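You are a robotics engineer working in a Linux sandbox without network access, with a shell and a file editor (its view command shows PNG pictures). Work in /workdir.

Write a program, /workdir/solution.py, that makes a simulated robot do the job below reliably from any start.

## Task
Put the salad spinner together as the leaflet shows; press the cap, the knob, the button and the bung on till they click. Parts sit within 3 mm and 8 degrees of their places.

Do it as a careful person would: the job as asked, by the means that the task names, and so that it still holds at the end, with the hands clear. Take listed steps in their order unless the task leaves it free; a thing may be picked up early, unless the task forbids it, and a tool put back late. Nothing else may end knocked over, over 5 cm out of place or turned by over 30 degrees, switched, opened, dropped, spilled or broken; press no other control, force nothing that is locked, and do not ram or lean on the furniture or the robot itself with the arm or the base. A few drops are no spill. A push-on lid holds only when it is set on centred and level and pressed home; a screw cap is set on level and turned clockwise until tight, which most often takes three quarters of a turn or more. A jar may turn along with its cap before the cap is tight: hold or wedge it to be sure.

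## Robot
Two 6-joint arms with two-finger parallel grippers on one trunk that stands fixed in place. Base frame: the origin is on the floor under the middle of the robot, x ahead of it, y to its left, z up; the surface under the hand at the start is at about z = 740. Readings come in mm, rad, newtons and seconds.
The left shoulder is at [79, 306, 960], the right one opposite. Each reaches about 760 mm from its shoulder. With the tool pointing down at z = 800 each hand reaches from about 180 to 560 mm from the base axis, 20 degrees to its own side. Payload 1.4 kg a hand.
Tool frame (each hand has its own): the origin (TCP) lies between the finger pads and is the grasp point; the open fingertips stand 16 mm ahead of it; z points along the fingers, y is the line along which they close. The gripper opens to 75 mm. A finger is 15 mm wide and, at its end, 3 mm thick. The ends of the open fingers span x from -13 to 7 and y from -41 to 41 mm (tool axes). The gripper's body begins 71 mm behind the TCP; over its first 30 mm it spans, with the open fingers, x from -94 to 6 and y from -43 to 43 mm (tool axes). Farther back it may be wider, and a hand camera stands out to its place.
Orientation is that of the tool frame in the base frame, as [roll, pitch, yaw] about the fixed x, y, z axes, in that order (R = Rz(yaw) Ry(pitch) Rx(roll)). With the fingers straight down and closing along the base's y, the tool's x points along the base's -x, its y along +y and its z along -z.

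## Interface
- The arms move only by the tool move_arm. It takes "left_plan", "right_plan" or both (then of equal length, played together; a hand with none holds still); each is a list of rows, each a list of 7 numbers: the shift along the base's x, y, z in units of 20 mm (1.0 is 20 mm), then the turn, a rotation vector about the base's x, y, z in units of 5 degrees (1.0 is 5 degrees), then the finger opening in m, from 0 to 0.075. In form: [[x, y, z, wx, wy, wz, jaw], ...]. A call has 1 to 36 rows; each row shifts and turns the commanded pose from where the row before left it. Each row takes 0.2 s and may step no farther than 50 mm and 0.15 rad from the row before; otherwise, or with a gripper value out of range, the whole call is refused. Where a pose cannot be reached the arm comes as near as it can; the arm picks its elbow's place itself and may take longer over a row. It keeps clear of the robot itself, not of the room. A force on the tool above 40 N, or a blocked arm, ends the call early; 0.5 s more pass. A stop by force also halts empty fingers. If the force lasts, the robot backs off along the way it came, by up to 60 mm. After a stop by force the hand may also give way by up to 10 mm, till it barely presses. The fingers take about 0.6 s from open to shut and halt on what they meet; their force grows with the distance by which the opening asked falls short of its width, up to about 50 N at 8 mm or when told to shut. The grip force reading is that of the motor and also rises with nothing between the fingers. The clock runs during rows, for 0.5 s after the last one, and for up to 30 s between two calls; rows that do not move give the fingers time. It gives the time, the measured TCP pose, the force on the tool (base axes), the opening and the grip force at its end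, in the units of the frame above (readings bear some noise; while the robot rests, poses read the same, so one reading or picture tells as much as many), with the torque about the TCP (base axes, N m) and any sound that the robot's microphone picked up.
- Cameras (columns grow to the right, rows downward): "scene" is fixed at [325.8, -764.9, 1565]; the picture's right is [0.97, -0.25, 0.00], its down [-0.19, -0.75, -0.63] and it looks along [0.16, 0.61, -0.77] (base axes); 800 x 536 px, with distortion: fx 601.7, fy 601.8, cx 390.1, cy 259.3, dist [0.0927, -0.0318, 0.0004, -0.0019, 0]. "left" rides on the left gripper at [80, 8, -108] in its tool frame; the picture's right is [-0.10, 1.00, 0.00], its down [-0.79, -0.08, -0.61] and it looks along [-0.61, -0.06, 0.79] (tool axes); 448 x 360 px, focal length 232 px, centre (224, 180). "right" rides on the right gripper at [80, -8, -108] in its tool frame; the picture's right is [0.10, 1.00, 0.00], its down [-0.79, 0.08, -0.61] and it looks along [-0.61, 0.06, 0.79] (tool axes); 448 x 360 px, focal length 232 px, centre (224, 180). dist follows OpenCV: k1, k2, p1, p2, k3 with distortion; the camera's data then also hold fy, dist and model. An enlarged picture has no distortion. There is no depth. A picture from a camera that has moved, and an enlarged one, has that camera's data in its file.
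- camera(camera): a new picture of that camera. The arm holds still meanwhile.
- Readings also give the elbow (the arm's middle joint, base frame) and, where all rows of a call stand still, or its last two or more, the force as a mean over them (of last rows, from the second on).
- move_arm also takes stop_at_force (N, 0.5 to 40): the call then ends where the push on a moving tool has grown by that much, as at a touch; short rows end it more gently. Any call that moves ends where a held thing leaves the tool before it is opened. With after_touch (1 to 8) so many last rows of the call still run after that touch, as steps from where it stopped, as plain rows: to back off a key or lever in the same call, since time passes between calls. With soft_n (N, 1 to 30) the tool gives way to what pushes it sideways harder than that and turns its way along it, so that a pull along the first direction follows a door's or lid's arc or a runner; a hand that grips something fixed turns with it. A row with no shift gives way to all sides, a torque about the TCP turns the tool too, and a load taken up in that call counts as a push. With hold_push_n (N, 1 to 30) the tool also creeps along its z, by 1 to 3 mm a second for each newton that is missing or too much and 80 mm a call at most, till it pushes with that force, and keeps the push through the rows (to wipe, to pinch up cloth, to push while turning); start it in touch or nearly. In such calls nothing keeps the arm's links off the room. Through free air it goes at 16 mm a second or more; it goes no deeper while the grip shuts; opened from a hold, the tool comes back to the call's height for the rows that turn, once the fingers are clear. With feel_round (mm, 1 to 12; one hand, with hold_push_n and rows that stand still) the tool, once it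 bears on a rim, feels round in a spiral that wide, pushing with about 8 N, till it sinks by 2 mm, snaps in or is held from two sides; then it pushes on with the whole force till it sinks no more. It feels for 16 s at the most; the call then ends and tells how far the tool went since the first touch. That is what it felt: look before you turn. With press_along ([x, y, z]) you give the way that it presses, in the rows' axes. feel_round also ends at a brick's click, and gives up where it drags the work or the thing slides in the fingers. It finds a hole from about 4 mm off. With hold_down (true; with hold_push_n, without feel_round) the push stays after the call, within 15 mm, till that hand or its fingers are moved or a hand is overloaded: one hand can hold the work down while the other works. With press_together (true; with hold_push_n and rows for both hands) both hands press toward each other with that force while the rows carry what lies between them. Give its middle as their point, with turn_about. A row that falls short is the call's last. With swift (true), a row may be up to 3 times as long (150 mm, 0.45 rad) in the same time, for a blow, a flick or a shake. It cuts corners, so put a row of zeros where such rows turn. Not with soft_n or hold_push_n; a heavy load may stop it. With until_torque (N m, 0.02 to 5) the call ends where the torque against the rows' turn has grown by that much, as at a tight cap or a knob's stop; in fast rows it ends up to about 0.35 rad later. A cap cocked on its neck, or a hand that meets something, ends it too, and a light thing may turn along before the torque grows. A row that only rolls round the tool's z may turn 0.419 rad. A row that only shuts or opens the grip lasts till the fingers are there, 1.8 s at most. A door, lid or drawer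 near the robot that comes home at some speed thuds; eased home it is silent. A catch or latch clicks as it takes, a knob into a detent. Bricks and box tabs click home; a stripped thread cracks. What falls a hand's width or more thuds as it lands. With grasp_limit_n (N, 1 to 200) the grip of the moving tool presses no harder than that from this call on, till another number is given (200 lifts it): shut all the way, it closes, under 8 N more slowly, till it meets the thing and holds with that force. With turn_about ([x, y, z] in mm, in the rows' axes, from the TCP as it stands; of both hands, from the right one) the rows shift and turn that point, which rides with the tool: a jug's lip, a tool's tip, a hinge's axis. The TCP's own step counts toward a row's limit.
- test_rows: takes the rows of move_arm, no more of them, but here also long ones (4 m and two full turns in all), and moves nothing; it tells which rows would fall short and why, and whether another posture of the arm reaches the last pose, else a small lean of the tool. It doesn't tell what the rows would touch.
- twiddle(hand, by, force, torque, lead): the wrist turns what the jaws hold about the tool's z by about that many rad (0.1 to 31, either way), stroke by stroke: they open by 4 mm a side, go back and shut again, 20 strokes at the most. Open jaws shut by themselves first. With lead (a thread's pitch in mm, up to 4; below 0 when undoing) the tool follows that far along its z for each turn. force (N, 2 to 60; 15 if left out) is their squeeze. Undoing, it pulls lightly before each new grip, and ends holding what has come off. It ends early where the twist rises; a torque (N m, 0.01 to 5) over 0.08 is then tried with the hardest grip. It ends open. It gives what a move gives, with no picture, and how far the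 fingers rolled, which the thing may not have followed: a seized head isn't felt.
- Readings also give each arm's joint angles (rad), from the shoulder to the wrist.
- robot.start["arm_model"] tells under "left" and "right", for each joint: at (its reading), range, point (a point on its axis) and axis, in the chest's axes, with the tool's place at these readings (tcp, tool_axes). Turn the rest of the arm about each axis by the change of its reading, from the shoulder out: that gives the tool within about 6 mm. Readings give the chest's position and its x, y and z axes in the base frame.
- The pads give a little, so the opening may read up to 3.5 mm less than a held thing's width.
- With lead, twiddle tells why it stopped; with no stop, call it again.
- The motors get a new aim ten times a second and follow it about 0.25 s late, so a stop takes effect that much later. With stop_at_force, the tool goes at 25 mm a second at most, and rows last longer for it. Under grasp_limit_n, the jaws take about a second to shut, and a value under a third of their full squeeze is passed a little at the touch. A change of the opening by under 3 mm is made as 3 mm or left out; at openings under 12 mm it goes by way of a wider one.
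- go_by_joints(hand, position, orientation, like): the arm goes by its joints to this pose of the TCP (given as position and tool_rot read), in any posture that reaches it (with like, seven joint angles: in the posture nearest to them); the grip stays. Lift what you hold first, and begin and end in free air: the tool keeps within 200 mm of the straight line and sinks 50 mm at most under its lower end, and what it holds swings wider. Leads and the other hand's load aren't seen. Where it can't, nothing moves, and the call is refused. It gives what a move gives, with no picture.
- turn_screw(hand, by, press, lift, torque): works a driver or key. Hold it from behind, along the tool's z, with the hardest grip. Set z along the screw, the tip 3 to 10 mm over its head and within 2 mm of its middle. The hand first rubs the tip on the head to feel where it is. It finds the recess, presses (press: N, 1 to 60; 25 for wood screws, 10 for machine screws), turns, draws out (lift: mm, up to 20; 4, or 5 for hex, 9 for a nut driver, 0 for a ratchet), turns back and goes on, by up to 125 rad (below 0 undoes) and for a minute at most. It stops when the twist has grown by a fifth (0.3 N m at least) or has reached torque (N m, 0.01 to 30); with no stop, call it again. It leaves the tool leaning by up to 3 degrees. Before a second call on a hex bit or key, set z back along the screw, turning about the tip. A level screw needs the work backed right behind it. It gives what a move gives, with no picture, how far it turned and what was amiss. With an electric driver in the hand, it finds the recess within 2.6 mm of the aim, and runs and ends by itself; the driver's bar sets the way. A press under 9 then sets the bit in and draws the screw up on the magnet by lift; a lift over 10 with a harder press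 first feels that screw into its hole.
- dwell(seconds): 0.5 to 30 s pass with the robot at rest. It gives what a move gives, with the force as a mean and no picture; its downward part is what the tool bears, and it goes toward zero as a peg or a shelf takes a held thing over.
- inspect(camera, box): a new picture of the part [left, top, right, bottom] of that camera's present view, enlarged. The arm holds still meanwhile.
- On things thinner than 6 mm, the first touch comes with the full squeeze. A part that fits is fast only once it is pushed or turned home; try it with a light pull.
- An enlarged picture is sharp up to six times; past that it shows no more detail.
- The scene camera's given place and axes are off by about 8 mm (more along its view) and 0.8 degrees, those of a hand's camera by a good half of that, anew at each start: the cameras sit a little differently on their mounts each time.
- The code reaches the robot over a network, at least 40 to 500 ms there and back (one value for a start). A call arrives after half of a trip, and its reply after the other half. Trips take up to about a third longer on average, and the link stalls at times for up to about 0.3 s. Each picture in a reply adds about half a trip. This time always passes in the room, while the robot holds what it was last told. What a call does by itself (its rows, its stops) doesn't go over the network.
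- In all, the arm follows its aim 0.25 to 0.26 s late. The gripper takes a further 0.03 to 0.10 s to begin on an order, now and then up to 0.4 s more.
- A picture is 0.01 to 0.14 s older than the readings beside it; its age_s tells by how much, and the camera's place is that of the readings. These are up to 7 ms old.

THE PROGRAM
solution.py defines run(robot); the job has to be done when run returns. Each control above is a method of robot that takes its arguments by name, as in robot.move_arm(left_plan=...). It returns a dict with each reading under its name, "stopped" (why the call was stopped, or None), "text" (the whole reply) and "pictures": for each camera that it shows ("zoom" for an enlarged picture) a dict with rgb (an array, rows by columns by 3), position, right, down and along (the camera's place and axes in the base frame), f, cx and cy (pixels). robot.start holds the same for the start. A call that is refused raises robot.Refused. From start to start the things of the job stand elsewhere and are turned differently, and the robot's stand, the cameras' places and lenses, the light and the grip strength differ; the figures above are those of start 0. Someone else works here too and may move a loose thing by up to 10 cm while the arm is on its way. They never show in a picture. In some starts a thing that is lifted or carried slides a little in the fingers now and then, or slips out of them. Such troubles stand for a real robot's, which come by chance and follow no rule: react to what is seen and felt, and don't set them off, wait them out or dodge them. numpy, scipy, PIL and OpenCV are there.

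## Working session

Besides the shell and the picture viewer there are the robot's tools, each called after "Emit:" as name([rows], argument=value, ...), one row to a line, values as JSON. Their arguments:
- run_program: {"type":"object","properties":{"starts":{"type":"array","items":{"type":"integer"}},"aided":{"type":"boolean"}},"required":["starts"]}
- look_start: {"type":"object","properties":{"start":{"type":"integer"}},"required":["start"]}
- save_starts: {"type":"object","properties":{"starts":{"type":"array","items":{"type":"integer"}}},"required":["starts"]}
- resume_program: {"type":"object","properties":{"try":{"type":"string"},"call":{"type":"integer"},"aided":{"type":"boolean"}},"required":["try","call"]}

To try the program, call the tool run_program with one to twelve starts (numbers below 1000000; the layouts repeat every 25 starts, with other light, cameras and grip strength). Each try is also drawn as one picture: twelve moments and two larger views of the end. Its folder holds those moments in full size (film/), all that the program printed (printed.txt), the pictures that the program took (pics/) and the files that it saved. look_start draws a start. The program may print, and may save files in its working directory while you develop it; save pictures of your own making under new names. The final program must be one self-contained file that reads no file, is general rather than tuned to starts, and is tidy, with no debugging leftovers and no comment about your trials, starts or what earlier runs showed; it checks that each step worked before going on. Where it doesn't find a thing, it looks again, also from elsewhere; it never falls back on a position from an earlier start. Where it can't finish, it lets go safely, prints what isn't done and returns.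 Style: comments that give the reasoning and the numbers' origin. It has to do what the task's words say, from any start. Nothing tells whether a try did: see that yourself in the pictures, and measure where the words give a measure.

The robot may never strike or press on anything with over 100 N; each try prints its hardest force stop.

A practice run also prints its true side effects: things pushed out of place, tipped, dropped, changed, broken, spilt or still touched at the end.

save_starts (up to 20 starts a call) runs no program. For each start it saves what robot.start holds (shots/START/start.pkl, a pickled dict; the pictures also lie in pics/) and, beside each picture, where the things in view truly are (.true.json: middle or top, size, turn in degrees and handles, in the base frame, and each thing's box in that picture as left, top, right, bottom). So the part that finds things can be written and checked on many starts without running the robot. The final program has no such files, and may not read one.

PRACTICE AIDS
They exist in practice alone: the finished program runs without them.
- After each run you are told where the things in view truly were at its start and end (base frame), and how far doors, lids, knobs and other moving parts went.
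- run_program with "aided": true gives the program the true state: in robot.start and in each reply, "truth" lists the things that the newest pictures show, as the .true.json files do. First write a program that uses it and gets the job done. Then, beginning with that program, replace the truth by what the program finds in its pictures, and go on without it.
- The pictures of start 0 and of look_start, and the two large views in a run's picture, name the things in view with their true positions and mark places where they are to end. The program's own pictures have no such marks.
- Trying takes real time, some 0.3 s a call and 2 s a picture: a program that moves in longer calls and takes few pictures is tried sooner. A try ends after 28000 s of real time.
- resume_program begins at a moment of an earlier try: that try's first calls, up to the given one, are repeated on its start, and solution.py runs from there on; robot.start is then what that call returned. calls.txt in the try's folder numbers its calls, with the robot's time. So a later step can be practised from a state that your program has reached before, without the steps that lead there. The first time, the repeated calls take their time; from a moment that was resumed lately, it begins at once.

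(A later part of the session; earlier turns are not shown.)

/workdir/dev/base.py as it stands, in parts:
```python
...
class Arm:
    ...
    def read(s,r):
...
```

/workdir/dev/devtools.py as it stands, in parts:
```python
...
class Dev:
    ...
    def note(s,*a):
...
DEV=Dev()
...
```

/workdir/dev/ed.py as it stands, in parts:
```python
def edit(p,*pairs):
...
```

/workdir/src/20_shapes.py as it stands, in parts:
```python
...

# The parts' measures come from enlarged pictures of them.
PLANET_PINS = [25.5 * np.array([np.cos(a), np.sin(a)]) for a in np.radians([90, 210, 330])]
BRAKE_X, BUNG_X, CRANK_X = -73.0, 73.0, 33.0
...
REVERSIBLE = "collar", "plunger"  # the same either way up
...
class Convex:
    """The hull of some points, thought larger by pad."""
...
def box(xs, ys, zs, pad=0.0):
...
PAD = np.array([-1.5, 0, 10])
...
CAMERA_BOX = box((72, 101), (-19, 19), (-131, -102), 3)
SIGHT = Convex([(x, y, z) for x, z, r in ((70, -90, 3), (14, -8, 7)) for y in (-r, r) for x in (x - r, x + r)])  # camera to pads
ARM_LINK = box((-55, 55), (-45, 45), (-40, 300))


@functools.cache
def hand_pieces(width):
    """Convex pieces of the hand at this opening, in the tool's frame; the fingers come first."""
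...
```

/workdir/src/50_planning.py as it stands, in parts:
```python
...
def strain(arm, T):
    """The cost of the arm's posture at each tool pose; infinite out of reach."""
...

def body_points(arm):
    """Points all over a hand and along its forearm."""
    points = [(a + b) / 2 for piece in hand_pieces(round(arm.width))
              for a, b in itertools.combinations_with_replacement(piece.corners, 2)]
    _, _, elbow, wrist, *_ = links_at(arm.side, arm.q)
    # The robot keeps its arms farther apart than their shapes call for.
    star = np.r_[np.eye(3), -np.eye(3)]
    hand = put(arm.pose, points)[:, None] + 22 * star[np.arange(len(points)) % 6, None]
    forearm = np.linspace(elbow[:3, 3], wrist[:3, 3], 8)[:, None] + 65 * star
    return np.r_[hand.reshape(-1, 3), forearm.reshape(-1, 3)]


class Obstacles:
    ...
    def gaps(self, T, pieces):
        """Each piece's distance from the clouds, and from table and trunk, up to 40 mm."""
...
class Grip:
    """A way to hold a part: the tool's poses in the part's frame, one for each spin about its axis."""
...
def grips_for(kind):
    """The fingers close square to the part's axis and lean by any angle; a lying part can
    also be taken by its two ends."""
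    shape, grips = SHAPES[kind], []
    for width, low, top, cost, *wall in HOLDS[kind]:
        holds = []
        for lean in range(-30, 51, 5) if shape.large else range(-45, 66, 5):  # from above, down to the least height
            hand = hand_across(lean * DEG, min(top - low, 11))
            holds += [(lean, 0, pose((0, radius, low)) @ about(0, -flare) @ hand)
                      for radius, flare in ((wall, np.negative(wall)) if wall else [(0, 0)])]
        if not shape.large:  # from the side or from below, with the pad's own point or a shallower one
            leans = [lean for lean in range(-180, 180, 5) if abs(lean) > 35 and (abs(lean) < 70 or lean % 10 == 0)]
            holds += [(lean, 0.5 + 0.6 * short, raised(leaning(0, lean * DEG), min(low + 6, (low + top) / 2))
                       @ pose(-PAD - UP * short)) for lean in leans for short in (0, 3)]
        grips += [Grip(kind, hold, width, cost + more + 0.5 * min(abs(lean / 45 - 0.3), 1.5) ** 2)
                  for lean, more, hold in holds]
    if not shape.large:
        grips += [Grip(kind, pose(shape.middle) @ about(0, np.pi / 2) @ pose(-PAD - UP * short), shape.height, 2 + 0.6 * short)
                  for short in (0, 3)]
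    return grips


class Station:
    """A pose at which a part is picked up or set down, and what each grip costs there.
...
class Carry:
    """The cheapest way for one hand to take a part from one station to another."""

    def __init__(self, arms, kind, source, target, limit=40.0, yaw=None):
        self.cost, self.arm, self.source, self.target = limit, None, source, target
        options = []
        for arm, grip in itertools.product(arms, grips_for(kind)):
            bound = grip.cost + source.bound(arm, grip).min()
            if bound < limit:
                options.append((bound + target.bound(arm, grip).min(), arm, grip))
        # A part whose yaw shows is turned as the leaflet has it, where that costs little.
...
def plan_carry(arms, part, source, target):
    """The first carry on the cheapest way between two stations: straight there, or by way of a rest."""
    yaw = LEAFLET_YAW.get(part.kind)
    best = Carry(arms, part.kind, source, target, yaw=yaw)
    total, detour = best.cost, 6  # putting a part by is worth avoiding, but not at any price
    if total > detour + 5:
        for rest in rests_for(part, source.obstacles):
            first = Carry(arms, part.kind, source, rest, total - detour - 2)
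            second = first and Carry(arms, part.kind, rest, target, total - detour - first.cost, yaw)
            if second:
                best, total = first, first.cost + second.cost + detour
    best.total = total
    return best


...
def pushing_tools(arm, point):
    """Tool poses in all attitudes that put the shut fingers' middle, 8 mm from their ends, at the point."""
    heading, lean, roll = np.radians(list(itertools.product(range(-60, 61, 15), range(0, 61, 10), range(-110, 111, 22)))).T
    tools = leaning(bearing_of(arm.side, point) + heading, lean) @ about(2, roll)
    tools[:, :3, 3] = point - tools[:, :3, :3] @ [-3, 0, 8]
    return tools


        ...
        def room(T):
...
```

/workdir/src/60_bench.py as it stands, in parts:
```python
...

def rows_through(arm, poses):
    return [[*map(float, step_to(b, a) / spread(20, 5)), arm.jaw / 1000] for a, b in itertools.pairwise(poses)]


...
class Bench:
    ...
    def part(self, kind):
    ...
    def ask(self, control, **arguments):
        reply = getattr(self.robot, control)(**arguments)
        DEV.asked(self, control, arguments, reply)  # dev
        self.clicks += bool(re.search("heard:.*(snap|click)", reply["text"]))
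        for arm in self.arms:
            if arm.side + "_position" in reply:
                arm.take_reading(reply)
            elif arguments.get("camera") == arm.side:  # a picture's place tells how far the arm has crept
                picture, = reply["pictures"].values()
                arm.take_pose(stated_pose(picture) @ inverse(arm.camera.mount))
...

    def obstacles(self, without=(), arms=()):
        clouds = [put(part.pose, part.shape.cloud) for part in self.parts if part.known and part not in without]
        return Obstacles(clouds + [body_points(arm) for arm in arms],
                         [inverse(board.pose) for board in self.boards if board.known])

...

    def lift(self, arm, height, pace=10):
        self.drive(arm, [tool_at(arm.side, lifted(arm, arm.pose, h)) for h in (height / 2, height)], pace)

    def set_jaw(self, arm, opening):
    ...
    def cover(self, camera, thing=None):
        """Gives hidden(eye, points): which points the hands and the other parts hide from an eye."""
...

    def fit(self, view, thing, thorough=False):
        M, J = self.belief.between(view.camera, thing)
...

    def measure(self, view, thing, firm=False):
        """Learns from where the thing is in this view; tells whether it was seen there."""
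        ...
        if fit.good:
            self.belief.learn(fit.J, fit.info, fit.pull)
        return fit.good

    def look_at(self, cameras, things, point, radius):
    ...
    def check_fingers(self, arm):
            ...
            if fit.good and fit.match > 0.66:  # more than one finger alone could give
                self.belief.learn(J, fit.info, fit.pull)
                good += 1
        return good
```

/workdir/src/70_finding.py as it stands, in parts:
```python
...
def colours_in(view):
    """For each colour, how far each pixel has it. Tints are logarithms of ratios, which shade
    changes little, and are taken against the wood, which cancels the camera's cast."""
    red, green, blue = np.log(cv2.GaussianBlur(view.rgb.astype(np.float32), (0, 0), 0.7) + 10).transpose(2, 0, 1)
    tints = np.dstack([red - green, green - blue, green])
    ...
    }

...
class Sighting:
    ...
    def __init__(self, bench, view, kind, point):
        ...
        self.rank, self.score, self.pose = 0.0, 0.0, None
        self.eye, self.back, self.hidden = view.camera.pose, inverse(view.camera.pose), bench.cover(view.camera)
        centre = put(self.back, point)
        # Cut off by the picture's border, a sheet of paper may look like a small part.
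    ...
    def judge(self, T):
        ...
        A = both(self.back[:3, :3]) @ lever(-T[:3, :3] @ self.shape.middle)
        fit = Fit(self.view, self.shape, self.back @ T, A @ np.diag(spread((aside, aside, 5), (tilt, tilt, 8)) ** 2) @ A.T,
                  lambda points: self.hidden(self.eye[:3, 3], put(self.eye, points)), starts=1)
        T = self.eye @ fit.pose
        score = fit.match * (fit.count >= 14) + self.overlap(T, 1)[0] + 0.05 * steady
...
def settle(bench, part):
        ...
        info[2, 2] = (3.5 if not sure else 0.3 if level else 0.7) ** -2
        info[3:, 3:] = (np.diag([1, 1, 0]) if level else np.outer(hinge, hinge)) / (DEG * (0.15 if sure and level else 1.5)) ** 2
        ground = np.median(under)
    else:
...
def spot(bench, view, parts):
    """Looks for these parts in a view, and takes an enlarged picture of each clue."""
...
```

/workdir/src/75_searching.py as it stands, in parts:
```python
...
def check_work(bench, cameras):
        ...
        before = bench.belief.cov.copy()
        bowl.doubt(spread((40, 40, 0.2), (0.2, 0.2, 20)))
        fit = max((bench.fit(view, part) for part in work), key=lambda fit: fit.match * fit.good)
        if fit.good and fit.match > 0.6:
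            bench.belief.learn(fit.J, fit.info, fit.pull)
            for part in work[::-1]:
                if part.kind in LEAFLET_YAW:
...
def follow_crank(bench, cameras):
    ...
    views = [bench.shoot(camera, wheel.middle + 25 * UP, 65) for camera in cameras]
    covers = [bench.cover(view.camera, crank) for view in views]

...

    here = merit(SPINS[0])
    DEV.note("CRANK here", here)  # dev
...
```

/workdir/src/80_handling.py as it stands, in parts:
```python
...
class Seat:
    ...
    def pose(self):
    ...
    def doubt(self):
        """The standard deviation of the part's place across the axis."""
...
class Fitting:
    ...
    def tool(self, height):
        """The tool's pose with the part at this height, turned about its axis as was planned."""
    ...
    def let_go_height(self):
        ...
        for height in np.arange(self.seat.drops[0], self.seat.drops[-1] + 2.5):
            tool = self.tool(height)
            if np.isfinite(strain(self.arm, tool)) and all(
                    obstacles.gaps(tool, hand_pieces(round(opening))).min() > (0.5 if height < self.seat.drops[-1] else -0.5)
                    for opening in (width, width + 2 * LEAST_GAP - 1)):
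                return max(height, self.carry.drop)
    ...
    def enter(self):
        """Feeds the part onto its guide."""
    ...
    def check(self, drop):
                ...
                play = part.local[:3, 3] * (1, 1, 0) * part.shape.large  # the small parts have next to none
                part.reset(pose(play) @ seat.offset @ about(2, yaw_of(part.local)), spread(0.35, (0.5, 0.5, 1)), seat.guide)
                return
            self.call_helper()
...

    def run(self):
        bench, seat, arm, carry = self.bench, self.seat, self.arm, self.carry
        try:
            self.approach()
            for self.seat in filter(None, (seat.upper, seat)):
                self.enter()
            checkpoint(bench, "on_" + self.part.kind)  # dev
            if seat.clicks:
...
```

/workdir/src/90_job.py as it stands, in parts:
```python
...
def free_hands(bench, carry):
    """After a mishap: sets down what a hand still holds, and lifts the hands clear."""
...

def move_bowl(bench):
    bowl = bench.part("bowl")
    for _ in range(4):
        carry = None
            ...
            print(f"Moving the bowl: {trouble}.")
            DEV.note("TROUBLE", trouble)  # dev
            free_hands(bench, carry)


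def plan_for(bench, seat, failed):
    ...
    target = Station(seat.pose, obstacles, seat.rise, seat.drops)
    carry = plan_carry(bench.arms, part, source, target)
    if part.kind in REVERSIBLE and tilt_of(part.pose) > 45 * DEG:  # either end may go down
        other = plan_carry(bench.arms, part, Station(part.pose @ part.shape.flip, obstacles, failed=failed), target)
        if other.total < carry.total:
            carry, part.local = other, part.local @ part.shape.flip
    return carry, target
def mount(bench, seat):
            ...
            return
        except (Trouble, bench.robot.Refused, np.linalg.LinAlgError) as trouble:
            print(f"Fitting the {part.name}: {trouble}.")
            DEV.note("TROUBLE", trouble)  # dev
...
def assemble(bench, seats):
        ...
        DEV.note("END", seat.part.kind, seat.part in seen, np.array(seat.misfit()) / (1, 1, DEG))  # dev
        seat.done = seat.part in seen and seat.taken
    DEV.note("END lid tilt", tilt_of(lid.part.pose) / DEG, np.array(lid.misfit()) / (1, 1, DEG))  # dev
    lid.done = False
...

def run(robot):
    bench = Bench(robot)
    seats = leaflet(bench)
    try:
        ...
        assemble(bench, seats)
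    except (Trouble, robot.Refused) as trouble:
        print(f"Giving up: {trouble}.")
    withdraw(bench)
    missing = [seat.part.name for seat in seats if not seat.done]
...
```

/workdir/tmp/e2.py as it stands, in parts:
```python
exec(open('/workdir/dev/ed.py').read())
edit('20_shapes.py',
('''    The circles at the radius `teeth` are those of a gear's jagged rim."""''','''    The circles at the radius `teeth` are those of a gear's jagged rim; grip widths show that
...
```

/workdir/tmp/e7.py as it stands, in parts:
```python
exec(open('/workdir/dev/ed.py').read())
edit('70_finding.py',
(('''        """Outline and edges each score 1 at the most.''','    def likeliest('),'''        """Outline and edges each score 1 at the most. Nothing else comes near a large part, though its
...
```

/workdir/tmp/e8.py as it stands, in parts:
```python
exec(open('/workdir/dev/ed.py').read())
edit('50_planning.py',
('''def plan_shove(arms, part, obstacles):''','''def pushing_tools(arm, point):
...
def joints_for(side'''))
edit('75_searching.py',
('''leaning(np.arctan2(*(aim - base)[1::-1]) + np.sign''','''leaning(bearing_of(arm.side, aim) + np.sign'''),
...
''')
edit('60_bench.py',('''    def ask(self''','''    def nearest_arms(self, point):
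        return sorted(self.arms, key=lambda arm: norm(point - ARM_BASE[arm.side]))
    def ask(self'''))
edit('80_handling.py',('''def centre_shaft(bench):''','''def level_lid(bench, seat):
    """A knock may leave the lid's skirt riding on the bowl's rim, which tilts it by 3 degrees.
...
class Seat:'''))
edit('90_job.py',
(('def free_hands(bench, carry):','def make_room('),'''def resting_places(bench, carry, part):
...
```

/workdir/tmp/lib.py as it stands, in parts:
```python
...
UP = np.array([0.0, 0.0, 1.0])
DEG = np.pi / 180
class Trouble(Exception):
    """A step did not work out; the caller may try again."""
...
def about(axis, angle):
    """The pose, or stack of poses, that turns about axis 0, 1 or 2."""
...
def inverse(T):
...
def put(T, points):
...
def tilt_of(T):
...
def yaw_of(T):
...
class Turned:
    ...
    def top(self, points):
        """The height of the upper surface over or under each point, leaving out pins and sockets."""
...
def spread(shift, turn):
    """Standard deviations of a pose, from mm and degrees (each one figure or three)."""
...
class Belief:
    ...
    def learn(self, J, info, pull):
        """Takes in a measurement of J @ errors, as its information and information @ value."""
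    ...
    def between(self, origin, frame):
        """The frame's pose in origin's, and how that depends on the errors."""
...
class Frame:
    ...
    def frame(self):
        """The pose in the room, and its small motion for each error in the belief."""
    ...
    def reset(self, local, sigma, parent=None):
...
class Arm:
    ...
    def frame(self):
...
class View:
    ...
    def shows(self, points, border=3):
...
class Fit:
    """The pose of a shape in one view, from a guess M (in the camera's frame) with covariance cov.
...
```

```bash
cd /workdir && cp -r src tmp/src_034 && cat > src/00_head.py <<'EOF'
"""Puts the salad spinner together as its leaflet shows.

The parts have to meet within a few tenths of a mm, while the arms' readings are off by several
mm and degrees, and the cameras' stated places by little less. So nothing is done blind:

- Each part is a solid of revolution. Its colour tells where to look for it, and its edges,
  laid on those of an enlarged picture, tell its pose.
- One Kalman filter holds the poses of all things together with the errors of the arms and the
  cameras. A picture that shows the held part next to its guide thus fixes the one against the
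  other, however poorly either is known in the room.
- For each part, the hand, the grip and the path are chosen from what is then known. A part that
  cannot go to its place in one grip is put by and gripped anew, or first shoved to a handier spot.
- The part is steered onto its guide by sight and feel, lowered or pressed till it clicks, and
  seen to sit there before the next one is fetched. After a mishap, the part is looked for anew.

Units are mm, rad and N, in the robot's base frame unless said otherwise.
"""
EOF
cat > tmp/e.py <<'EOF'
exec(open('/workdir/dev/ed.py').read())
edit('20_shapes.py',
('''SIGHT = Convex([(x, y, z) for x, z, r in ((70, -90, 3), (14, -8, 7)) for y in (-r, r) for x in (x - r, x + r)])  # camera to pads
ARM_LINK = box((-55, 55), (-45, 45), (-40, 300))
''','''ARM_LINK = box((-55, 55), (-45, 45), (-40, 300))
# The space through which the hand's camera sees the pads.
SIGHT = Convex([(x + dx, y, z) for x, z, r in ((70, -90, 3), (14, -8, 7)) for y in (-r, r) for dx in (-r, r)])
'''),
('''# The parts' measures come from enlarged pictures of them.
''','''# The measures of the parts and the boards come from enlarged pictures of them. A part's frame
# lies in the middle of its underside, as it sits in the spinner.
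'''))
edit('50_planning.py',
('''        grips += [Grip(kind, pose(shape.middle) @ about(0, np.pi / 2) @ pose(-PAD - UP * short), shape.height, 2 + 0.6 * short)
                  for short in (0, 3)]
''','''        endwise = pose(shape.middle) @ about(0, np.pi / 2)
        grips += [Grip(kind, endwise @ pose(-PAD - UP * short), shape.height, 2 + 0.6 * short) for short in (0, 3)]
'''),
('''    heading, lean, roll = np.radians(list(itertools.product(range(-60, 61, 15), range(0, 61, 10), range(-110, 111, 22)))).T
''','''    heading, lean, roll = np.radians(list(itertools.product(
        range(-60, 61, 15), range(0, 61, 10), range(-110, 111, 22)))).T
'''),
('''    """The cheapest way for one hand to take a part from one station to another."""
''','''    """The cheapest way for one hand to take a part from one station to another; false if there is none.

    `take` and `leave` are the tool's poses in the two stations' frames. Costs only rank the choices:
    an easy carry comes to about 2, one that all but touches things or a joint's stop to 20."""
'''),
('''    """The first carry on the cheapest way between two stations: straight there, or by way of a rest."""
''','''    """The cheapest way between two stations, straight there or by way of a rest: its cost and its first carry."""
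'''),
('''    best.total = total
    return best
''','''    DEV.total = total  # dev
    return total, best
'''),
('''def body_points(arm):''','''def body_points(arm):'''),
)
edit('70_finding.py',
('''        fit = Fit(self.view, self.shape, self.back @ T, A @ np.diag(spread((aside, aside, 5), (tilt, tilt, 8)) ** 2) @ A.T,
                  lambda points: self.hidden(self.eye[:3, 3], put(self.eye, points)), starts=1)
''','''        cov = A @ np.diag(spread((aside, aside, 5), (tilt, tilt, 8)) ** 2) @ A.T
        fit = Fit(self.view, self.shape, self.back @ T, cov, self.hidden, starts=1)
'''),
('''self.hidden = view.camera.pose, inverse(view.camera.pose), bench.cover(view.camera)
''','''self.hidden = view.camera.pose, inverse(view.camera.pose), bench.hider(view.camera)
'''),
('''        info[3:, 3:] = (np.diag([1, 1, 0]) if level else np.outer(hinge, hinge)) / (DEG * (0.15 if sure and level else 1.5)) ** 2
''','''        fixed = np.diag([1, 1, 0]) if level else np.outer(hinge, hinge)  # the turns that resting rules out
        info[3:, 3:] = fixed / (DEG * (0.15 if sure and level else 1.5)) ** 2
'''),
('''    changes little, and are taken against the wood, which cancels the camera's cast."""
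''','''    changes little, and are taken against the wood, which cancels the camera's cast. Each ramp
    spans the gap between a colour's tints and those of its neighbours in the cameras' pictures."""
'''))
edit('60_bench.py',
('''        reply = getattr(self.robot, control)(**arguments)
''','''        """Calls one of the robot's controls, and takes in all that its reply tells."""
        try:
            reply = getattr(self.robot, control)(**arguments)
        except self.robot.Refused as refusal:
            raise Trouble(f"{control} was refused ({refusal})") from refusal
'''),
(('''    def fit(self, view, thing, thorough=False):''','''    def measure('''),'''    def hider(self, camera, thing=None):
        """As cover(), but for the camera where it is now, and for points in its own frame."""
        eye, hidden = camera.pose, self.cover(camera, thing)
        return lambda points: hidden(eye[:3, 3], put(eye, points))

    def fit(self, view, thing, thorough=False):
        """Lays the thing's edges on the view, as far from where it is believed to be as is in doubt."""
        M, J = self.belief.between(view.camera, thing)
        return Fit(view, thing.shape, M, J @ self.belief.cov @ J.T, self.hider(view.camera, thing), thorough=thorough)

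    def learn_from(self, fit, thing):
        self.belief.learn(self.belief.between(fit.view.camera, thing)[1], fit.info, fit.pull)

'''),
('''            self.belief.learn(fit.J, fit.info, fit.pull)
        return fit.good
''','''            self.learn_from(fit, thing)
        return fit.good
'''),
('''                self.belief.learn(J, fit.info, fit.pull)
''','''                self.learn_from(fit, arm)
'''),
('''def rows_through(arm, poses):
''','''def rows_through(arm, poses):
    """The rows for move_arm, whose units are 20 mm, 5 degrees and, for the opening, metres."""
'''),
('''    def obstacles(self, without=(), arms=()):
''','''    def obstacles(self, without=(), arms=()):
        """The boards, the known parts but for those in `without`, and these arms."""
'''),
('''    def lift(self, arm, height, pace=10):
''','''    def lift(self, arm, height, pace=10):
        """Raises the tool, as straight as the arm's reach allows."""
'''))
edit('75_searching.py',
('''        fit = max((bench.fit(view, part) for part in work), key=lambda fit: fit.match * fit.good)
        if fit.good and fit.match > 0.6:
            bench.belief.learn(fit.J, fit.info, fit.pull)
''','''        fits = {part: bench.fit(view, part) for part in work}
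        best = max(work, key=lambda part: fits[part].match * fits[part].good)
        if fits[best].good and fits[best].match > 0.6:
            bench.learn_from(fits[best], best)
'''),
('''        bowl.doubt(spread((40, 40, 0.2), (0.2, 0.2, 20)))
''','''        bowl.doubt(spread((40, 40, 0.2), (0.2, 0.2, 20)))  # it may have been moved by up to 100 mm
'''),
(('''    covers = [bench.cover(view.camera, crank)''','''    here = merit'''),'''    hiders, cov = [bench.hider(camera, crank) for camera in cameras], np.diag(spread(2, 0.3) ** 2)

    def merit(spin):
        """The mm of edges that are found beyond the 60 % that the wheel's own may pass for."""
        T = wheel.pose @ spin @ pose((CRANK_X, 0, 25))
        fits = [Fit(view, shape, inverse(view.camera.pose) @ T, cov, hidden, starts=1)
                for view, hidden in zip(views, hiders)]
        return sum((fit.match - 0.6) * fit.length for fit in fits if fit.count >= 8)

'''))
edit('80_handling.py',
('''            tool = self.tool(height)
            if np.isfinite(strain(self.arm, tool)) and all(
                    obstacles.gaps(tool, hand_pieces(round(opening))).min() > (0.5 if height < self.seat.drops[-1] else -0.5)
''','''            tool, least = self.tool(height), 0.5 if height < self.seat.drops[-1] else -0.5
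            if np.isfinite(strain(self.arm, tool)) and all(
                    obstacles.gaps(tool, hand_pieces(round(opening))).min() > least
'''),
('''                part.reset(pose(play) @ seat.offset @ about(2, yaw_of(part.local)), spread(0.35, (0.5, 0.5, 1)), seat.guide)
''','''                home = pose(play) @ seat.offset @ about(2, yaw_of(part.local))
                part.reset(home, spread(0.35, (0.5, 0.5, 1)), seat.guide)
'''),
('''    def run(self):
''','''    def run(self):
        """Brings the part to its seat, lets go of it and checks it; raises Trouble if it is not there."""
'''),
('''            for self.seat in filter(None, (seat.upper, seat)):
                self.enter()
''','''            for stage in filter(None, (seat.upper, seat)):
                self.seat = stage
                self.enter()
'''))
edit('90_job.py',
('''def move_bowl(bench):
''','''def move_bowl(bench):
    """Makes room if that is called for. Should it not work out, the job is done where the bowl stands."""
'''),
('''    carry = plan_carry(bench.arms, part, source, target)
    if part.kind in REVERSIBLE and tilt_of(part.pose) > 45 * DEG:  # either end may go down
        other = plan_carry(bench.arms, part, Station(part.pose @ part.shape.flip, obstacles, failed=failed), target)
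        if other.total < carry.total:
''','''    cost, carry = plan_carry(bench.arms, part, source, target)
    if part.kind in REVERSIBLE and tilt_of(part.pose) > 45 * DEG:  # either end may go down
        flipped = Station(part.pose @ part.shape.flip, obstacles, failed=failed)
        other_cost, other = plan_carry(bench.arms, part, flipped, target)
        if other_cost < cost:
'''),
('''        except (Trouble, bench.robot.Refused, np.linalg.LinAlgError) as trouble:
''','''        except (Trouble, ValueError) as trouble:  # the latter comes of a degenerate view or plan
'''),
('''        seat.done = seat.part in seen and seat.taken
''','''        seat.done &= seat.part in seen and seat.taken
'''),
('''def run(robot):
    bench''','''def run(robot):
    """Does the whole job, and tells what is left undone."""
    bench'''),
('''    except (Trouble, robot.Refused) as trouble:
        print(f"Giving up: {trouble}.")
''','''    except Exception as trouble:  # whatever has gone wrong, the hands are to be left safe
        print(f"Giving up: {trouble}.")
        DEV.note("GIVING UP", __import__("traceback").format_exc())  # dev
'''),
('''            DEV.note("TROUBLE", trouble)  # dev
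            free_hands(bench, carry)
            failures,''','''            DEV.note("TROUBLE", trouble, "" if isinstance(trouble, Trouble) else __import__("traceback").format_exc())  # dev
            free_hands(bench, carry)
            failures,'''))
EOF
python3 tmp/e.py; grep -n "total\|\.J\b" dev/devtools.py src/*.py | grep -v "^src/50"; sed -n 1,200p dev/devtools.py | cut -c1-190 | head -120
```

```text
dev/devtools.py:103:    DEV.note('=====',part.name,'' if c.target is target else f'REST {c.target.pose[:3,3]} t{tilt_of(c.target.pose)/DEG:.0f}',c.arm.side,'from',part.middle.round(),f't{tilt_of(part.pose)/DEG:.0f} lean {180-tilt_of(T)/DEG:.0f}>{180-tilt_of(U)/DEG:.0f} w {c.grip.width} drop {c.drop} cost {c.cost:.1f}/{c.total:.1f}')
"""development helpers, exec'd into the program's namespace"""
import time, pickle, os, sys, json
np.set_printoptions(precision=2, suppress=True, linewidth=170)
TRUE={'spinner bowl':'bowl','spinner basket':'basket','drive plate':'plate','spinner lid':'lid','small gear':'sun','planet gear':'planet','crank wheel':'wheel','spacer collar':'collar','brak
def overlay(view, items, scale=2, im=None):
    if im is None: im=cv2.resize(view.rgb,None,fx=scale,fy=scale,interpolation=cv2.INTER_CUBIC)[...,::-1].copy()
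    for u,col in items:
        for p in (u+.5)*scale-.5: cv2.circle(im,(int(p[0]*16),int(p[1]*16)),15,col,-1,cv2.LINE_AA,4)
    return im
class Dev:
    def __init__(s): s.f=None; s.n=0; s.t=0; s.view=None; s.t0=time.time(); s.keep=True; s.quiet=False; s.last=None
    def note(s,*a):
        if s.quiet: return
        if s.f is None: s.f=open('log.txt','a',buffering=1)
        print(f'[{s.n} {s.t:.0f}s r{time.time()-s.t0:.0f}]',*a,file=s.f)
    def asked(s,b,control,args,r):
        s.flush(); s.n+=1; s.t=r.get('time',s.t); s.last=r; s.bench=b
        if r.get('truth'): s.newest=r['truth']
        for p in r.get('pictures',{}).values(): s.pic=p
        if control=='test_rows' and 'every row' not in r['text']: s.note('test',r['text'][:200])
        if control=='move_arm':
            for side in('left','right'):
                if side+'_plan' in args:
                    o={k:v for k,v in args.items() if 'plan' not in k}; pl=np.array(args[side+'_plan']); d=pl[:,:3].sum(0)*20
                    extra=[l for l in r['text'].split('\n') if not l.startswith(('time','left_','right_','chest')) and l!=r['stopped'] and 'truth' not in l[:20] and 'pics/' not in l and 'joi
                    s.note('move',side[0],len(pl),d,'->',np.array(r[side+'_position']),'F',np.array(r[side+'_contact_force']),'w',r[side+'_width'],r[side+'_finger_force'],*[f'{k}={v}' for k,
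    def fitted(s,b,view,thing,fit):
        if s.quiet: return
        if view is not s.view: s.flush(); s.view=view; s.items=[]; s.names=[]; s.vn=getattr(view,'n',s.n); s.recs=[]; s.vpic=getattr(view,'pic',None) or s.pic
        name=thing.name if thing else 'fingers'
        if fit.count:
            u=fit.sample(fit.pose,5)[0]; s.items.append((u,(255,0,255) if fit.good else (0,0,255)))
            d=both(view.camera.pose[:3,:3])@step_to(fit.pose,fit.guess)
            s.note(f'  fit {view.camera.name} px{fit.px:.1f} {name} m{fit.match:.2f} n{fit.count} s{fit.surprise:.1f}',getattr(fit,'loose','ok') if fit.good else 'BAD','d',d[:3],d[3:]/DEG)
        else: s.note(f'  fit {view.camera.name} {name} not visible')
        s.names.append(f'{name} {fit.match:.2f}')
        s.recs.append(dict(kind=thing.kind if thing else None,guess=fit.guess,cov=fit.cov,pose=fit.pose,good=fit.good,match=fit.match,count=fit.count,
            held=bool(thing and isinstance(thing.parent,Arm)),cam=view.camera.pose,parts=[(p.kind,p.pose,p is thing) for p in b.parts if p.known],arms=[(a.side,a.pose,a.width,a.q) for a in b
    def hyp(s,kind,T,fit,score,rank):
        if getattr(s,'verbose',0): print('    hyp',kind,T[:3,3],T[:3,2],f'm{fit.match:.2f} n{fit.count} sc{score:.2f} rank{rank:.2f} t{tilt_of(T)/DEG:.0f}')
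    def sighted(s,b,view,kind,point,best):
        s.note('clue',view.camera.name,kind,point,'->',best.kind,round(best.score,2),round(best.rank,2),*([] if best.pose is None else [best.pose[:3,3],f'tilt {tilt_of(best.pose)/DEG:.0f}'])
        s.sight=getattr(s,'sight',[])+[(view,kind,point,best)]; s.sight=s.sight[-40 if s.quiet else -1:]
        if not best.sure and not s.quiet:
            os.makedirs('v',exist_ok=True); cv2.imwrite(f'v/{s.n:04d}x.jpg',view.rgb[...,::-1],[1,85])
    def flush(s):
        if s.view is None: return
        im=overlay(s.view,s.items,2 if s.view.extent[0]<500 else 1.4); cv2.putText(im,f'{s.vn} '+', '.join(s.names),(4,18),0,.55,(0,255,255),1,cv2.LINE_AA)
        os.makedirs('v',exist_ok=True); cv2.imwrite(f'v/{s.vn:04d}{s.view.camera.name[0]}.jpg',im,[1,80])
        if s.keep:
            pic=dict(s.vpic); pic['rgb']=cv2.imencode('.jpg',pic['rgb'],[1,96,cv2.IMWRITE_JPEG_SAMPLING_FACTOR,0x111111])[1]
            pickle.dump((s.view.camera.name,pic,s.recs),open(f'v/{s.vn:04d}.pkl','wb'))
        s.view=None
    def snap(s,b,camera,point=None,radius=None,tag=''):
        v=b.shoot(camera,point,radius); os.makedirs('v',exist_ok=True); cv2.imwrite(f'v/{s.n:04d}{tag}.jpg',v.rgb[...,::-1],[1,90]); return v
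def true_pose(t):
    c=np.array(t['centre'],float); k=TRUE[t['name']]
    if k=='board': return pose([c[0],c[1],748],rotation([0,0,(t['yaw']+90)*DEG]))
    return pose([c[0],c[1],t['foot_top_z'][0] if not t['tilt'] else c[2]-t['size'][2]/2],rotation([0,0,t.get('yaw',0)*DEG]))
def seed_from_truth(b,truth):
    for t in truth:
        k=TRUE.get(t['name'])
        if not k: continue
        T=true_pose(t); same=[p for p in b.parts+b.boards if p.kind==k]
        if any(p.known and norm(p.pose[:2,3]-T[:2,3])<15 for p in same): continue
        free=[p for p in same if not p.known]
        if free:
            free[0].reset(T,spread((3,3,.15),(.1,.1,2)) if not t['tilt'] else spread(3,(20,20,1))); free[0].known=True
DEV=Dev()
_vi=View.__init__
def _view_init(v,camera,picture): _vi(v,camera,picture); v.n=DEV.n; v.pic=picture
View.__init__=_view_init
class _P(pickle.Pickler):
    def persistent_id(s,o):
        if o is s.robot: return 'robot'
        if o is BOARD: return 'BOARD'
        for k,v in SHAPES.items():
            if o is v: return 'shape:'+k
        if isinstance(o,type) and globals().get(o.__name__) is o and o.__module__==Bench.__module__: return 'class:'+o.__name__
class _U(pickle.Unpickler):
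    def persistent_load(s,p):
        if p=='robot': return s.robot
        if p=='BOARD': return BOARD
        k,n=p.split(':'); return SHAPES[n] if k=='shape' else globals()[n]
def checkpoint(b,tag,extra=None):
    os.makedirs('ck',exist_ok=True)
    with open(f'ck/{DEV.n:04d}_{tag}.pkl','wb') as f:
        p=_P(f); p.robot=b.robot; p.dump((b,DEV.n,extra))
def restore(robot,path):
    import glob
    with open(sorted(glob.glob('/workdir/runs/'+path))[0],'rb') as f:
        u=_U(f); u.robot=robot; b,DEV.n,extra=u.load()
    return b,extra
def truth_of(kind):
    return [(t['centre'],t.get('tilt'),t.get('foot_top_z')) for t in getattr(DEV,'newest',[]) if TRUE.get(t['name'])==kind]
def _at(tag,seat):
    M=inverse(seat.pose)@seat.part.pose
    DEV.note(' ',tag,'at',seat.pose[:3,:3]@M[:3,3],f'slant {tilt_of(M)/DEG:.1f} doubt {seat.doubt():.2f}')
DEV.at=_at
RESUME=None
def _planned(part,c,target):
    T=c.source.pose@c.take; U=c.target.pose@c.leave
    DEV.note('=====',part.name,'' if c.target is target else f'REST {c.target.pose[:3,3]} t{tilt_of(c.target.pose)/DEG:.0f}',c.arm.side,'from',part.middle.round(),f't{tilt_of(part.pose)/DEG:
DEV.planned=_planned
_ask=Bench.ask; SPENT={}
def _timed(b,control,**k):
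    t=time.time(); r=_ask(b,control,**k); e=SPENT.setdefault(control,[0,0]); e[0]+=1; e[1]+=time.time()-t; return r
Bench.ask=_timed
def _truth(b,part=None):
    DEV.note('spent',{k:(n,round(t)) for k,(n,t) in SPENT.items()},'cpu',round(time.process_time()))
    if part is None: DEV.note('FOUND',*[f"{p.kind}{p.middle.round()}t{tilt_of(p.pose)/DEG:.0f}" if p.known else p.kind+' MISSING' for p in b.parts+b.boards])
    else: DEV.note('truth',truth_of(part.kind),truth_of('bowl'))
DEV.truth=_truth

def taking_cost(arms, part, obstacles, limit):
    """The least cost of picking the part up at all."""
    source = Station(part.pose, obstacles)
    for arm, grip in sorted(itertools.product(arms, grips_for(part.kind)), key=lambda option: option[1].cost):
        if grip.cost + source.bound(arm, grip).min() < limit and grip.free.any():
            limit = min(limit, grip.cost + source.cost(arm, grip)[0][grip.free].min())
```

```bash
cd /workdir && sed -i 's/{c.total:.1f}/{getattr(DEV,"total",0):.1f}/' dev/devtools.py && grep -n "\.hidden" src/*.py && python3 dev/build.py --final --lib && awk 'length>120 {print FNR": "$0}' tmp/lib.py; grep -n "DEV\|checkpoint\|FIRST" tmp/lib.py; cat > dev/names.py <<'EOF'
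"""crude lint: undefined globals, unused top-level names, unused locals"""
import ast,sys,builtins,symtable
src=open(sys.argv[1]).read(); tree=ast.parse(src); top=symtable.symtable(src,'x','exec')
defined={s.get_name() for s in top.get_symbols() if s.is_assigned() or s.is_imported() or s.is_namespace()}
used=[n.id for n in ast.walk(tree) if isinstance(n,ast.Name) and isinstance(n.ctx,ast.Load)]
attrs=[n.attr for n in ast.walk(tree) if isinstance(n,ast.Attribute) and isinstance(n.ctx,ast.Load)]
def walk(t):
    for s in t.get_symbols():
        if s.is_global() and s.is_referenced() and s.get_name() not in defined and not hasattr(builtins,s.get_name()): print('UNDEFINED',t.get_name(),s.get_name())
    for c in t.get_children(): walk(c)
walk(top)
print('unused top',[n for n in defined if n not in used])
for f in ast.walk(tree):
    if isinstance(f,ast.ClassDef):
        for m in f.body:
            if isinstance(m,ast.FunctionDef) and not m.name.startswith('__') and m.name not in attrs: print('unused method',f.name,m.name)
    if isinstance(f,ast.FunctionDef):
        st={n.id for n in ast.walk(f) if isinstance(n,ast.Name) and isinstance(n.ctx,ast.Store)}|{a.arg for a in f.args.args}
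        ld={n.id for n in ast.walk(f) if isinstance(n,ast.Name) and isinstance(n.ctx,ast.Load)}
        u=st-ld-{'_','self'}
        if u: print('unused local',f.name,u)
print('unused attrs',{n.attr for n in ast.walk(tree) if isinstance(n,ast.Attribute) and isinstance(n.ctx,ast.Store)}-set(attrs))
EOF
python3 dev/names.py tmp/lib.py; python3 dev/build.py --lib; python3 dev/build.py
```

```text
src/40_fitting.py:110:        self.view, self.shape, self.guess, self.hidden = view, shape, M, hidden
src/40_fitting.py:175:            keep[keep] = ~self.hidden(points[keep])
src/70_finding.py:119:        self.eye, self.back, self.hidden = view.camera.pose, inverse(view.camera.pose), bench.hider(view.camera)
src/70_finding.py:184:        fit = Fit(self.view, self.shape, self.back @ T, cov, self.hidden, starts=1)
/workdir/tmp/lib.py 2638 lines
UNDEFINED top self
UNDEFINED top points
UNDEFINED top r0
UNDEFINED top z0
UNDEFINED top r1
UNDEFINED top z1
UNDEFINED top share
UNDEFINED top heights
unused top []
unused local edges {'eye'}
unused attrs set()
/workdir/tmp/lib.py 2810 lines
/workdir/solution.py 2810 lines
```

Emit:
run_program(starts=[153,154,156,158,160,161,162,164,166,167,169,173], aided=true)

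```text
start 153: the program ran to its end; ended at 1933 s after 929 calls; force stops 0; side effects: none; picture: runs/035_start153/film.png
truly, at the start (base frame, mm): spinner bowl middle [543.0, 30.0, 790.0], turned -2.0 degrees; spinner basket middle [615.0, 368.0, 787.0], turned -172.0 degrees; drive plate middle [384.0, 246.0, 785.0], turned 82.0 degrees; spinner lid middle [570.0, -283.0, 761.0], turned -90.0 degrees; small gear middle [666.0, -164.0, 757.0], turned 4.0 degrees; planet gear middle [573.0, -128.0, 757.0], turned -90.0 degrees; planet gear middle [352.0, -79.0, 754.0], turned 104.0 degrees; planet gear middle [448.0, -102.0, 757.0], turned 66.0 degrees; crank wheel middle [386.0, -373.0, 768.0], turned 175.0 degrees; spacer collar middle [523.0, -144.0, 752.0], turned 2.0 degrees; brake plunger middle [682.0, 92.0, 751.0], turned 23.0 degrees; centre cap middle [378.0, -198.0, 755.0], turned -90.0 degrees; crank knob middle [579.0, 174.0, 759.0], turned 7.0 degrees; brake button middle [474.0, 458.0, 759.0], turned -58.0 degrees; bung middle [421.0, 481.0, 752.0], turned -47.0 degrees; gear board middle [508.0, -238.0, 744.0], turned -90.0 degrees
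truly, at the end (base frame, mm): spinner bowl middle [427.0, 46.0, 790.0], turned -15.0 degrees; spinner lid middle [428.0, 48.0, 846.0], turned -91.0 degrees; crank wheel middle [428.0, 47.0, 864.0], turned -143.0 degrees; centre cap middle [428.0, 47.0, 898.0], turned -62.0 degrees; crank knob middle [401.0, 27.0, 894.0], turned -147.0 degrees; brake button middle [429.0, 121.0, 861.0], turned -138.0 degrees; bung middle [427.0, -25.0, 858.0], turned -118.0 degrees; checked napkin middle [437.0, -521.0, 765.0], its own corners [[418.0, -581.0, 741.0], [520.0, -510.0, 742.0], [496.0, -581.0, 787.0], [344.0, -535.0, 741.0]], 17% lying open
The salad spinner is put together.

start 154: the simulator could not run this start; take another

start 156: the program ran to its end; ended at 1533 s after 976 calls; force stops 0; side effects: none; picture: runs/035_start156/film.png
truly, at the start (base frame, mm): spinner bowl middle [458.0, -10.0, 790.0], turned -90.0 degrees; spinner basket middle [536.0, 330.0, 787.0], turned -90.0 degrees; drive plate middle [380.0, 206.0, 785.0], turned -90.0 degrees; spinner lid middle [520.0, -333.0, 761.0], turned -90.0 degrees; small gear middle [570.0, -186.0, 757.0], turned -138.0 degrees; planet gear middle [523.0, -178.0, 757.0], turned -90.0 degrees; planet gear middle [366.0, -141.0, 757.0], turned -73.0 degrees; planet gear middle [284.0, -264.0, 755.0], turned -167.0 degrees; crank wheel middle [350.0, -363.0, 768.0], turned -90.0 degrees; spacer collar middle [378.0, -229.0, 752.0], turned 126.0 degrees; brake plunger middle [543.0, 107.0, 751.0], turned 161.0 degrees; centre cap middle [325.0, -200.0, 755.0], turned 147.0 degrees; crank knob middle [632.0, 69.0, 751.0], turned -28.0 degrees; brake button middle [390.0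, 375.0, 759.0], turned 119.0 degrees; bung middle [336.0, 340.0, 759.0], turned 132.0 degrees; gear board middle [458.0, -288.0, 744.0], turned -90.0 degrees
truly, at the end (base frame, mm): spinner bowl middle [458.0, -10.0, 790.0], turned -89.0 degrees; spinner lid middle [458.0, -12.0, 846.0], turned -89.0 degrees; crank wheel middle [459.0, -12.0, 864.0], turned -136.0 degrees; spacer collar middle [458.0, -12.0, 885.0], turned 149.0 degrees; centre cap middle [458.0, -12.0, 898.0], turned -162.0 degrees; crank knob middle [434.0, -35.0, 894.0], turned -141.0 degrees; brake button middle [456.0, 61.0, 861.0], turned 41.0 degrees; bung middle [460.0, -86.0, 858.0], turned 41.0 degrees; checked napkin middle [387.0, -571.0, 765.0], its own corners [[368.0, -631.0, 741.0], [470.0, -560.0, 742.0], [446.0, -631.0, 787.0], [294.0, -585.0, 741.0]], 17% lying open
Fitting the lid: the lid does not go down to its place.
The salad spinner is put together.

start 158: the simulator could not run this start; take another

start 160: the program ran to its end; ended at 1827 s after 943 calls; force stops 0; side effects: none; picture: runs/035_start160/film.png
truly, at the start (base frame, mm): spinner bowl middle [508.0, -60.0, 790.0], turned -90.0 degrees; spinner basket middle [646.0, 262.0, 787.0], turned 92.0 degrees; drive plate middle [419.0, 158.0, 785.0], turned -90.0 degrees; spinner lid middle [570.0, -383.0, 761.0], turned -90.0 degrees; small gear middle [701.0, -232.0, 750.0], turned 87.0 degrees; planet gear middle [587.0, -190.0, 757.0], turned -61.0 degrees; planet gear middle [473.0, -189.0, 757.0], turned 83.0 degrees; planet gear middle [345.0, -204.0, 757.0], turned 23.0 degrees; crank wheel middle [350.0, -413.0, 768.0], turned 58.0 degrees; spacer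 collar middle [433.0, -308.0, 752.0], turned -90.0 degrees; brake plunger middle [555.0, 57.0, 751.0], turned 77.0 degrees; centre cap middle [403.0, -261.0, 755.0], turned 110.0 degrees; crank knob middle [604.0, 77.0, 759.0], turned 162.0 degrees; brake button middle [434.0, 357.0, 759.0], turned -133.0 degrees; bung middle [362.0, 365.0, 759.0], turned -70.0 degrees; gear board middle [508.0, -338.0, 744.0], turned -90.0 degrees
truly, at the end (base frame, mm): spinner bowl middle [405.0, -57.0, 790.0], turned -81.0 degrees; spinner lid middle [405.0, -57.0, 846.0], turned -87.0 degrees; crank wheel middle [405.0, -56.0, 864.0], turned -141.0 degrees; spacer collar middle [405.0, -56.0, 885.0], turned -40.0 degrees; centre cap middle [405.0, -56.0, 898.0], turned 140.0 degrees; crank knob middle [379.0, -78.0, 894.0], turned 65.0 degrees; brake button middle [402.0, 16.0, 861.0], turned 150.0 degrees; bung middle [409.0, -130.0, 857.0], turned -139.0 degrees; checked napkin middle [437.0, -620.0, 764.0], its own corners [[418.0, -681.0, 741.0], [520.0, -610.0, 742.0], [496.0, -680.0, 788.0], [344.0, -634.0, 741.0]], 17% lying open
Fitting the lid: the lid is not where it was.
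The salad spinner is put together.

start 161: the simulator could not run this start; take another

start 162: the program ran to its end; ended at 1530 s after 950 calls; force stops 0; side effects: none; picture: runs/035_start162/film.png
truly, at the start (base frame, mm): spinner bowl middle [528.0, -111.0, 790.0], turned -171.0 degrees; spinner basket middle [593.0, 248.0, 787.0], turned 61.0 degrees; drive plate middle [380.0, 106.0, 785.0], turned -90.0 degrees; spinner lid middle [520.0, -433.0, 761.0], turned -90.0 degrees; small gear middle [595.0, -308.0, 757.0], turned -48.0 degrees; planet gear middle [543.0, -263.0, 757.0], turned -123.0 degrees; planet gear middle [294.0, -242.0, 757.0], turned -68.0 degrees; planet gear middle [367.0, -282.0, 757.0], turned -12.0 degrees; crank wheel middle [320.0, -465.0, 768.0], turned -122.0 degrees; spacer collar middle [383.0, -358.0, 752.0], turned -90.0 degrees; brake plunger middle [514.0, 21.0, 759.0], turned 154.0 degrees; centre cap middle [320.0, -337.0, 755.0], turned -155.0 degrees; crank knob middle [607.0, 55.0, 759.0], turned 178.0 degrees; brake button middle [433.0, 327.0, 757.0], turned -120.0 degrees; bung middle [310.0, 292.0, 759.0], turned 136.0 degrees; gear board middle [458.0, -388.0, 744.0], turned -90.0 degrees
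truly, at the end (base frame, mm): spinner bowl middle [480.0, -120.0, 790.0], turned -168.0 degrees; spinner lid middle [479.0, -121.0, 846.0], turned -89.0 degrees; crank wheel middle [479.0, -120.0, 864.0], turned -139.0 degrees; spacer collar middle [479.0, -121.0, 885.0], turned -77.0 degrees; centre cap middle [480.0, -121.0, 898.0], turned -74.0 degrees; crank knob middle [453.0, -143.0, 894.0], turned 162.0 degrees; brake button middle [478.0, -48.0, 861.0], turned 154.0 degrees; bung middle [480.0, -194.0, 857.0], turned 62.0 degrees; checked napkin middle [387.0, -671.0, 765.0], its own corners [[368.0, -731.0, 741.0], [471.0, -659.0, 742.0], [446.0, -731.0, 787.0], [295.0, -685.0, 741.0]], 17% lying open
Not seen to be in place: bung.

start 164: the program ran to its end; ended at 1663 s after 1064 calls; force stops 0; side effects: none; picture: runs/035_start164/film.png
truly, at the start (base frame, mm): spinner bowl middle [529.0, 50.0, 790.0], turned 94.0 degrees; spinner basket middle [604.0, 408.0, 787.0], turned 93.0 degrees; drive plate middle [384.0, 262.0, 785.0], turned 73.0 degrees; spinner lid middle [570.0, -283.0, 761.0], turned -90.0 degrees; small gear middle [620.0, -109.0, 757.0], turned -90.0 degrees; planet gear middle [590.0, -155.0, 757.0], turned -15.0 degrees; planet gear middle [424.0, -80.0, 755.0], turned -165.0 degrees; planet gear middle [348.0, -121.0, 757.0], turned -180.0 degrees; crank wheel middle [387.0, -370.0, 768.0], turned -87.0 degrees; spacer collar middle [386.0, -199.0, 752.0], turned -82.0 degrees; brake plunger middle [602.0, 175.0, 759.0], turned 74.0 degrees; centre cap middle [524.0, -157.0, 755.0], turned 13.0 degrees; crank knob middle [669.0, 190.0, 758.0], turned -63.0 degrees; brake button middle [355.0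, 482.0, 756.0], turned 153.0 degrees; bung middle [449.0, 461.0, 759.0], turned -70.0 degrees; gear board middle [508.0, -238.0, 744.0], turned -90.0 degrees
truly, at the end (base frame, mm): spinner bowl middle [388.0, 60.0, 790.0], turned 86.0 degrees; spinner lid middle [388.0, 62.0, 846.0], turned -90.0 degrees; crank wheel middle [389.0, 62.0, 864.0], turned -138.0 degrees; spacer collar middle [389.0, 62.0, 885.0], turned -39.0 degrees; centre cap middle [388.0, 62.0, 898.0], turned 45.0 degrees; crank knob middle [363.0, 40.0, 894.0], turned -144.0 degrees; brake button middle [388.0, 135.0, 861.0], turned 33.0 degrees; bung middle [387.0, -11.0, 858.0], turned -140.0 degrees; checked napkin middle [437.0, -521.0, 765.0], its own corners [[418.0, -581.0, 741.0], [520.0, -509.0, 742.0], [496.0, -581.0, 787.0], [345.0, -535.0, 741.0]], 17% lying open
Fitting the planet: the hand has met something on its way to the planet.
Fitting the planet: the hand has met something on its way to the planet.
Fitting the knob: the hand has met something on its way to the knob.
The salad spinner is put together.

start 166: the simulator could not run this start; take another

start 167: the simulator could not run this start; take another

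start 169: the program ran to its end; ended at 1724 s after 868 calls; force stops 0; side effects: none; picture: runs/035_start169/film.png
truly, at the start (base frame, mm): spinner bowl middle [458.0, -10.0, 790.0], turned -90.0 degrees; spinner basket middle [586.0, 343.0, 787.0], turned -89.0 degrees; drive plate middle [327.0, 188.0, 785.0], turned -10.0 degrees; spinner lid middle [520.0, -333.0, 761.0], turned -90.0 degrees; small gear middle [588.0, -178.0, 757.0], turned -90.0 degrees; planet gear middle [540.0, -154.0, 757.0], turned 130.0 degrees; planet gear middle [479.0, -161.0, 757.0], turned 29.0 degrees; planet gear middle [360.0, -189.0, 757.0], turned -98.0 degrees; crank wheel middle [329.0, -359.0, 768.0], turned 14.0 degrees; spacer collar middle [383.0, -258.0, 752.0], turned -90.0 degrees; brake plunger middle [596.0, 12.0, 751.0], turned 115.0 degrees; centre cap middle [427.0, -205.0, 755.0], turned -150.0 degrees; crank knob middle [617.0, 86.0, 751.0], turned 57.0 degrees; brake button middle [335.0, 335.0, 759.0], turned -173.0 degrees; bung middle [397.0, 330.0, 759.0], turned 157.0 degrees; gear board middle [458.0, -288.0, 744.0], turned -90.0 degrees
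truly, at the end (base frame, mm): spinner bowl middle [365.0, -34.0, 790.0], turned -86.0 degrees; spinner lid middle [365.0, -32.0, 846.0], turned -90.0 degrees; crank wheel middle [366.0, -33.0, 864.0], turned -140.0 degrees; spacer collar middle [366.0, -33.0, 886.0], turned -61.0 degrees; centre cap middle [366.0, -33.0, 898.0], turned -124.0 degrees; crank knob middle [340.0, -55.0, 894.0], turned -80.0 degrees; brake button middle [366.0, 41.0, 861.0], turned 86.0 degrees; bung middle [365.0, -105.0, 858.0], turned 116.0 degrees; checked napkin middle [387.0, -571.0, 765.0], its own corners [[368.0, -631.0, 741.0], [470.0, -559.0, 742.0], [446.0, -631.0, 787.0], [295.0, -585.0, 741.0]], 17% lying open
Fitting the planet: the planet is not where it was.
The salad spinner is put together.

start 173: the simulator could not run this start; take another
```

```bash
cd /workdir; df -h /workdir /tmp | cat; free -m; ls runs | grep 035; for s in 154 158 161 166 167 173; do echo "## $s"; ls runs/035_start$s 2>/dev/null | tr '\n' ' '; tail -n 2 runs/035_start$s/log.txt 2>/dev/null | cut -c1-200; done; du -sh runs
```

```text
Filesystem      Size  Used Avail Use% Mounted on
/dev/vda        252G   11G   71G  13% /
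/dev/vda        252G   11G   71G  13% /
               total        used        free      shared  buff/cache   available
Mem:            3984         413        3003          13         835        3570
Swap:              0           0           0
035_start153
035_start154
035_start156
035_start158
035_start160
035_start161
035_start162
035_start164
035_start166
035_start167
035_start169
035_start173
## 154
ck log.txt pics printed.txt solution.py v [564 918s r2222] EXAMINE knob t82:7.8 t82:7.8 t82:7.8 t82:7.9 t98:3.2 t98:3.2 t98:3.0
[566 918s r2225]   fit left px2.8 knob m0.87 n148 s4.6 ok d [-1.22 -0.2  -1.96] [0.39 0.8  0.47]
## 158
ck log.txt pics printed.txt solution.py v [594 875s r2219]   fit left plate not visible
[594 875s r2219]   fit left px0.9 wheel m0.94 n25 s0.4 ok d [-0.21  0.16  0.39] [-0.02 -0.17  0.03]
## 161
log.txt pics printed.txt solution.py [2 4s r5] move l 17 [-219.42  180.19   21.68] -> [  82.4  559.  1005.4] F [0.2 2.7 1. ] w 75.0 0.1 
[4 8s r9] move r 16 [-239.13 -236.4   -20.22] -> [  81.8 -558.  1004.8] F [ 0.  -2.9  1.3] w 75.0 0.1 
## 166
ck log.txt pics printed.txt solution.py v [559 912s r2170]   fit right px5.1 plate m0.89 n21 s0.7 ok d [-0.   -0.34  0.16] [0.03 0.04 0.02]
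[559 912s r2170]   fit right px6.1 collar m0.90 n166 s0.0 ok d [-0.02 -0.02  0.01] [-0.04  0.01  0.  ]
## 167
log.txt pics printed.txt solution.py [2 4s r5] move l 18 [-205.87  391.88  -16.41] -> [  80.6  558.9 1005.3] F [0.2 2.7 0.1] w 74.9 0.0 
[4 9s r9] move r 21 [-173.17 -465.78   -9.22] -> [  80.4 -558.2 1005. ] F [ 0.8 -1.9  0. ] w 74.9 0.1 
## 173
log.txt pics printed.txt solution.py [2 4s r4] move l 17 [-138.12   57.59   18.98] -> [  81.   559.2 1005. ] F [0.5 2.1 2.9] w 74.9 0.1 
[4 10s r15] move r 22 [-183.68 -490.88   18.58] -> [  81.  -558.9 1005.2] F [ 0.  -1.6  1.2] w 74.9 0.1 
8.9G	runs
```

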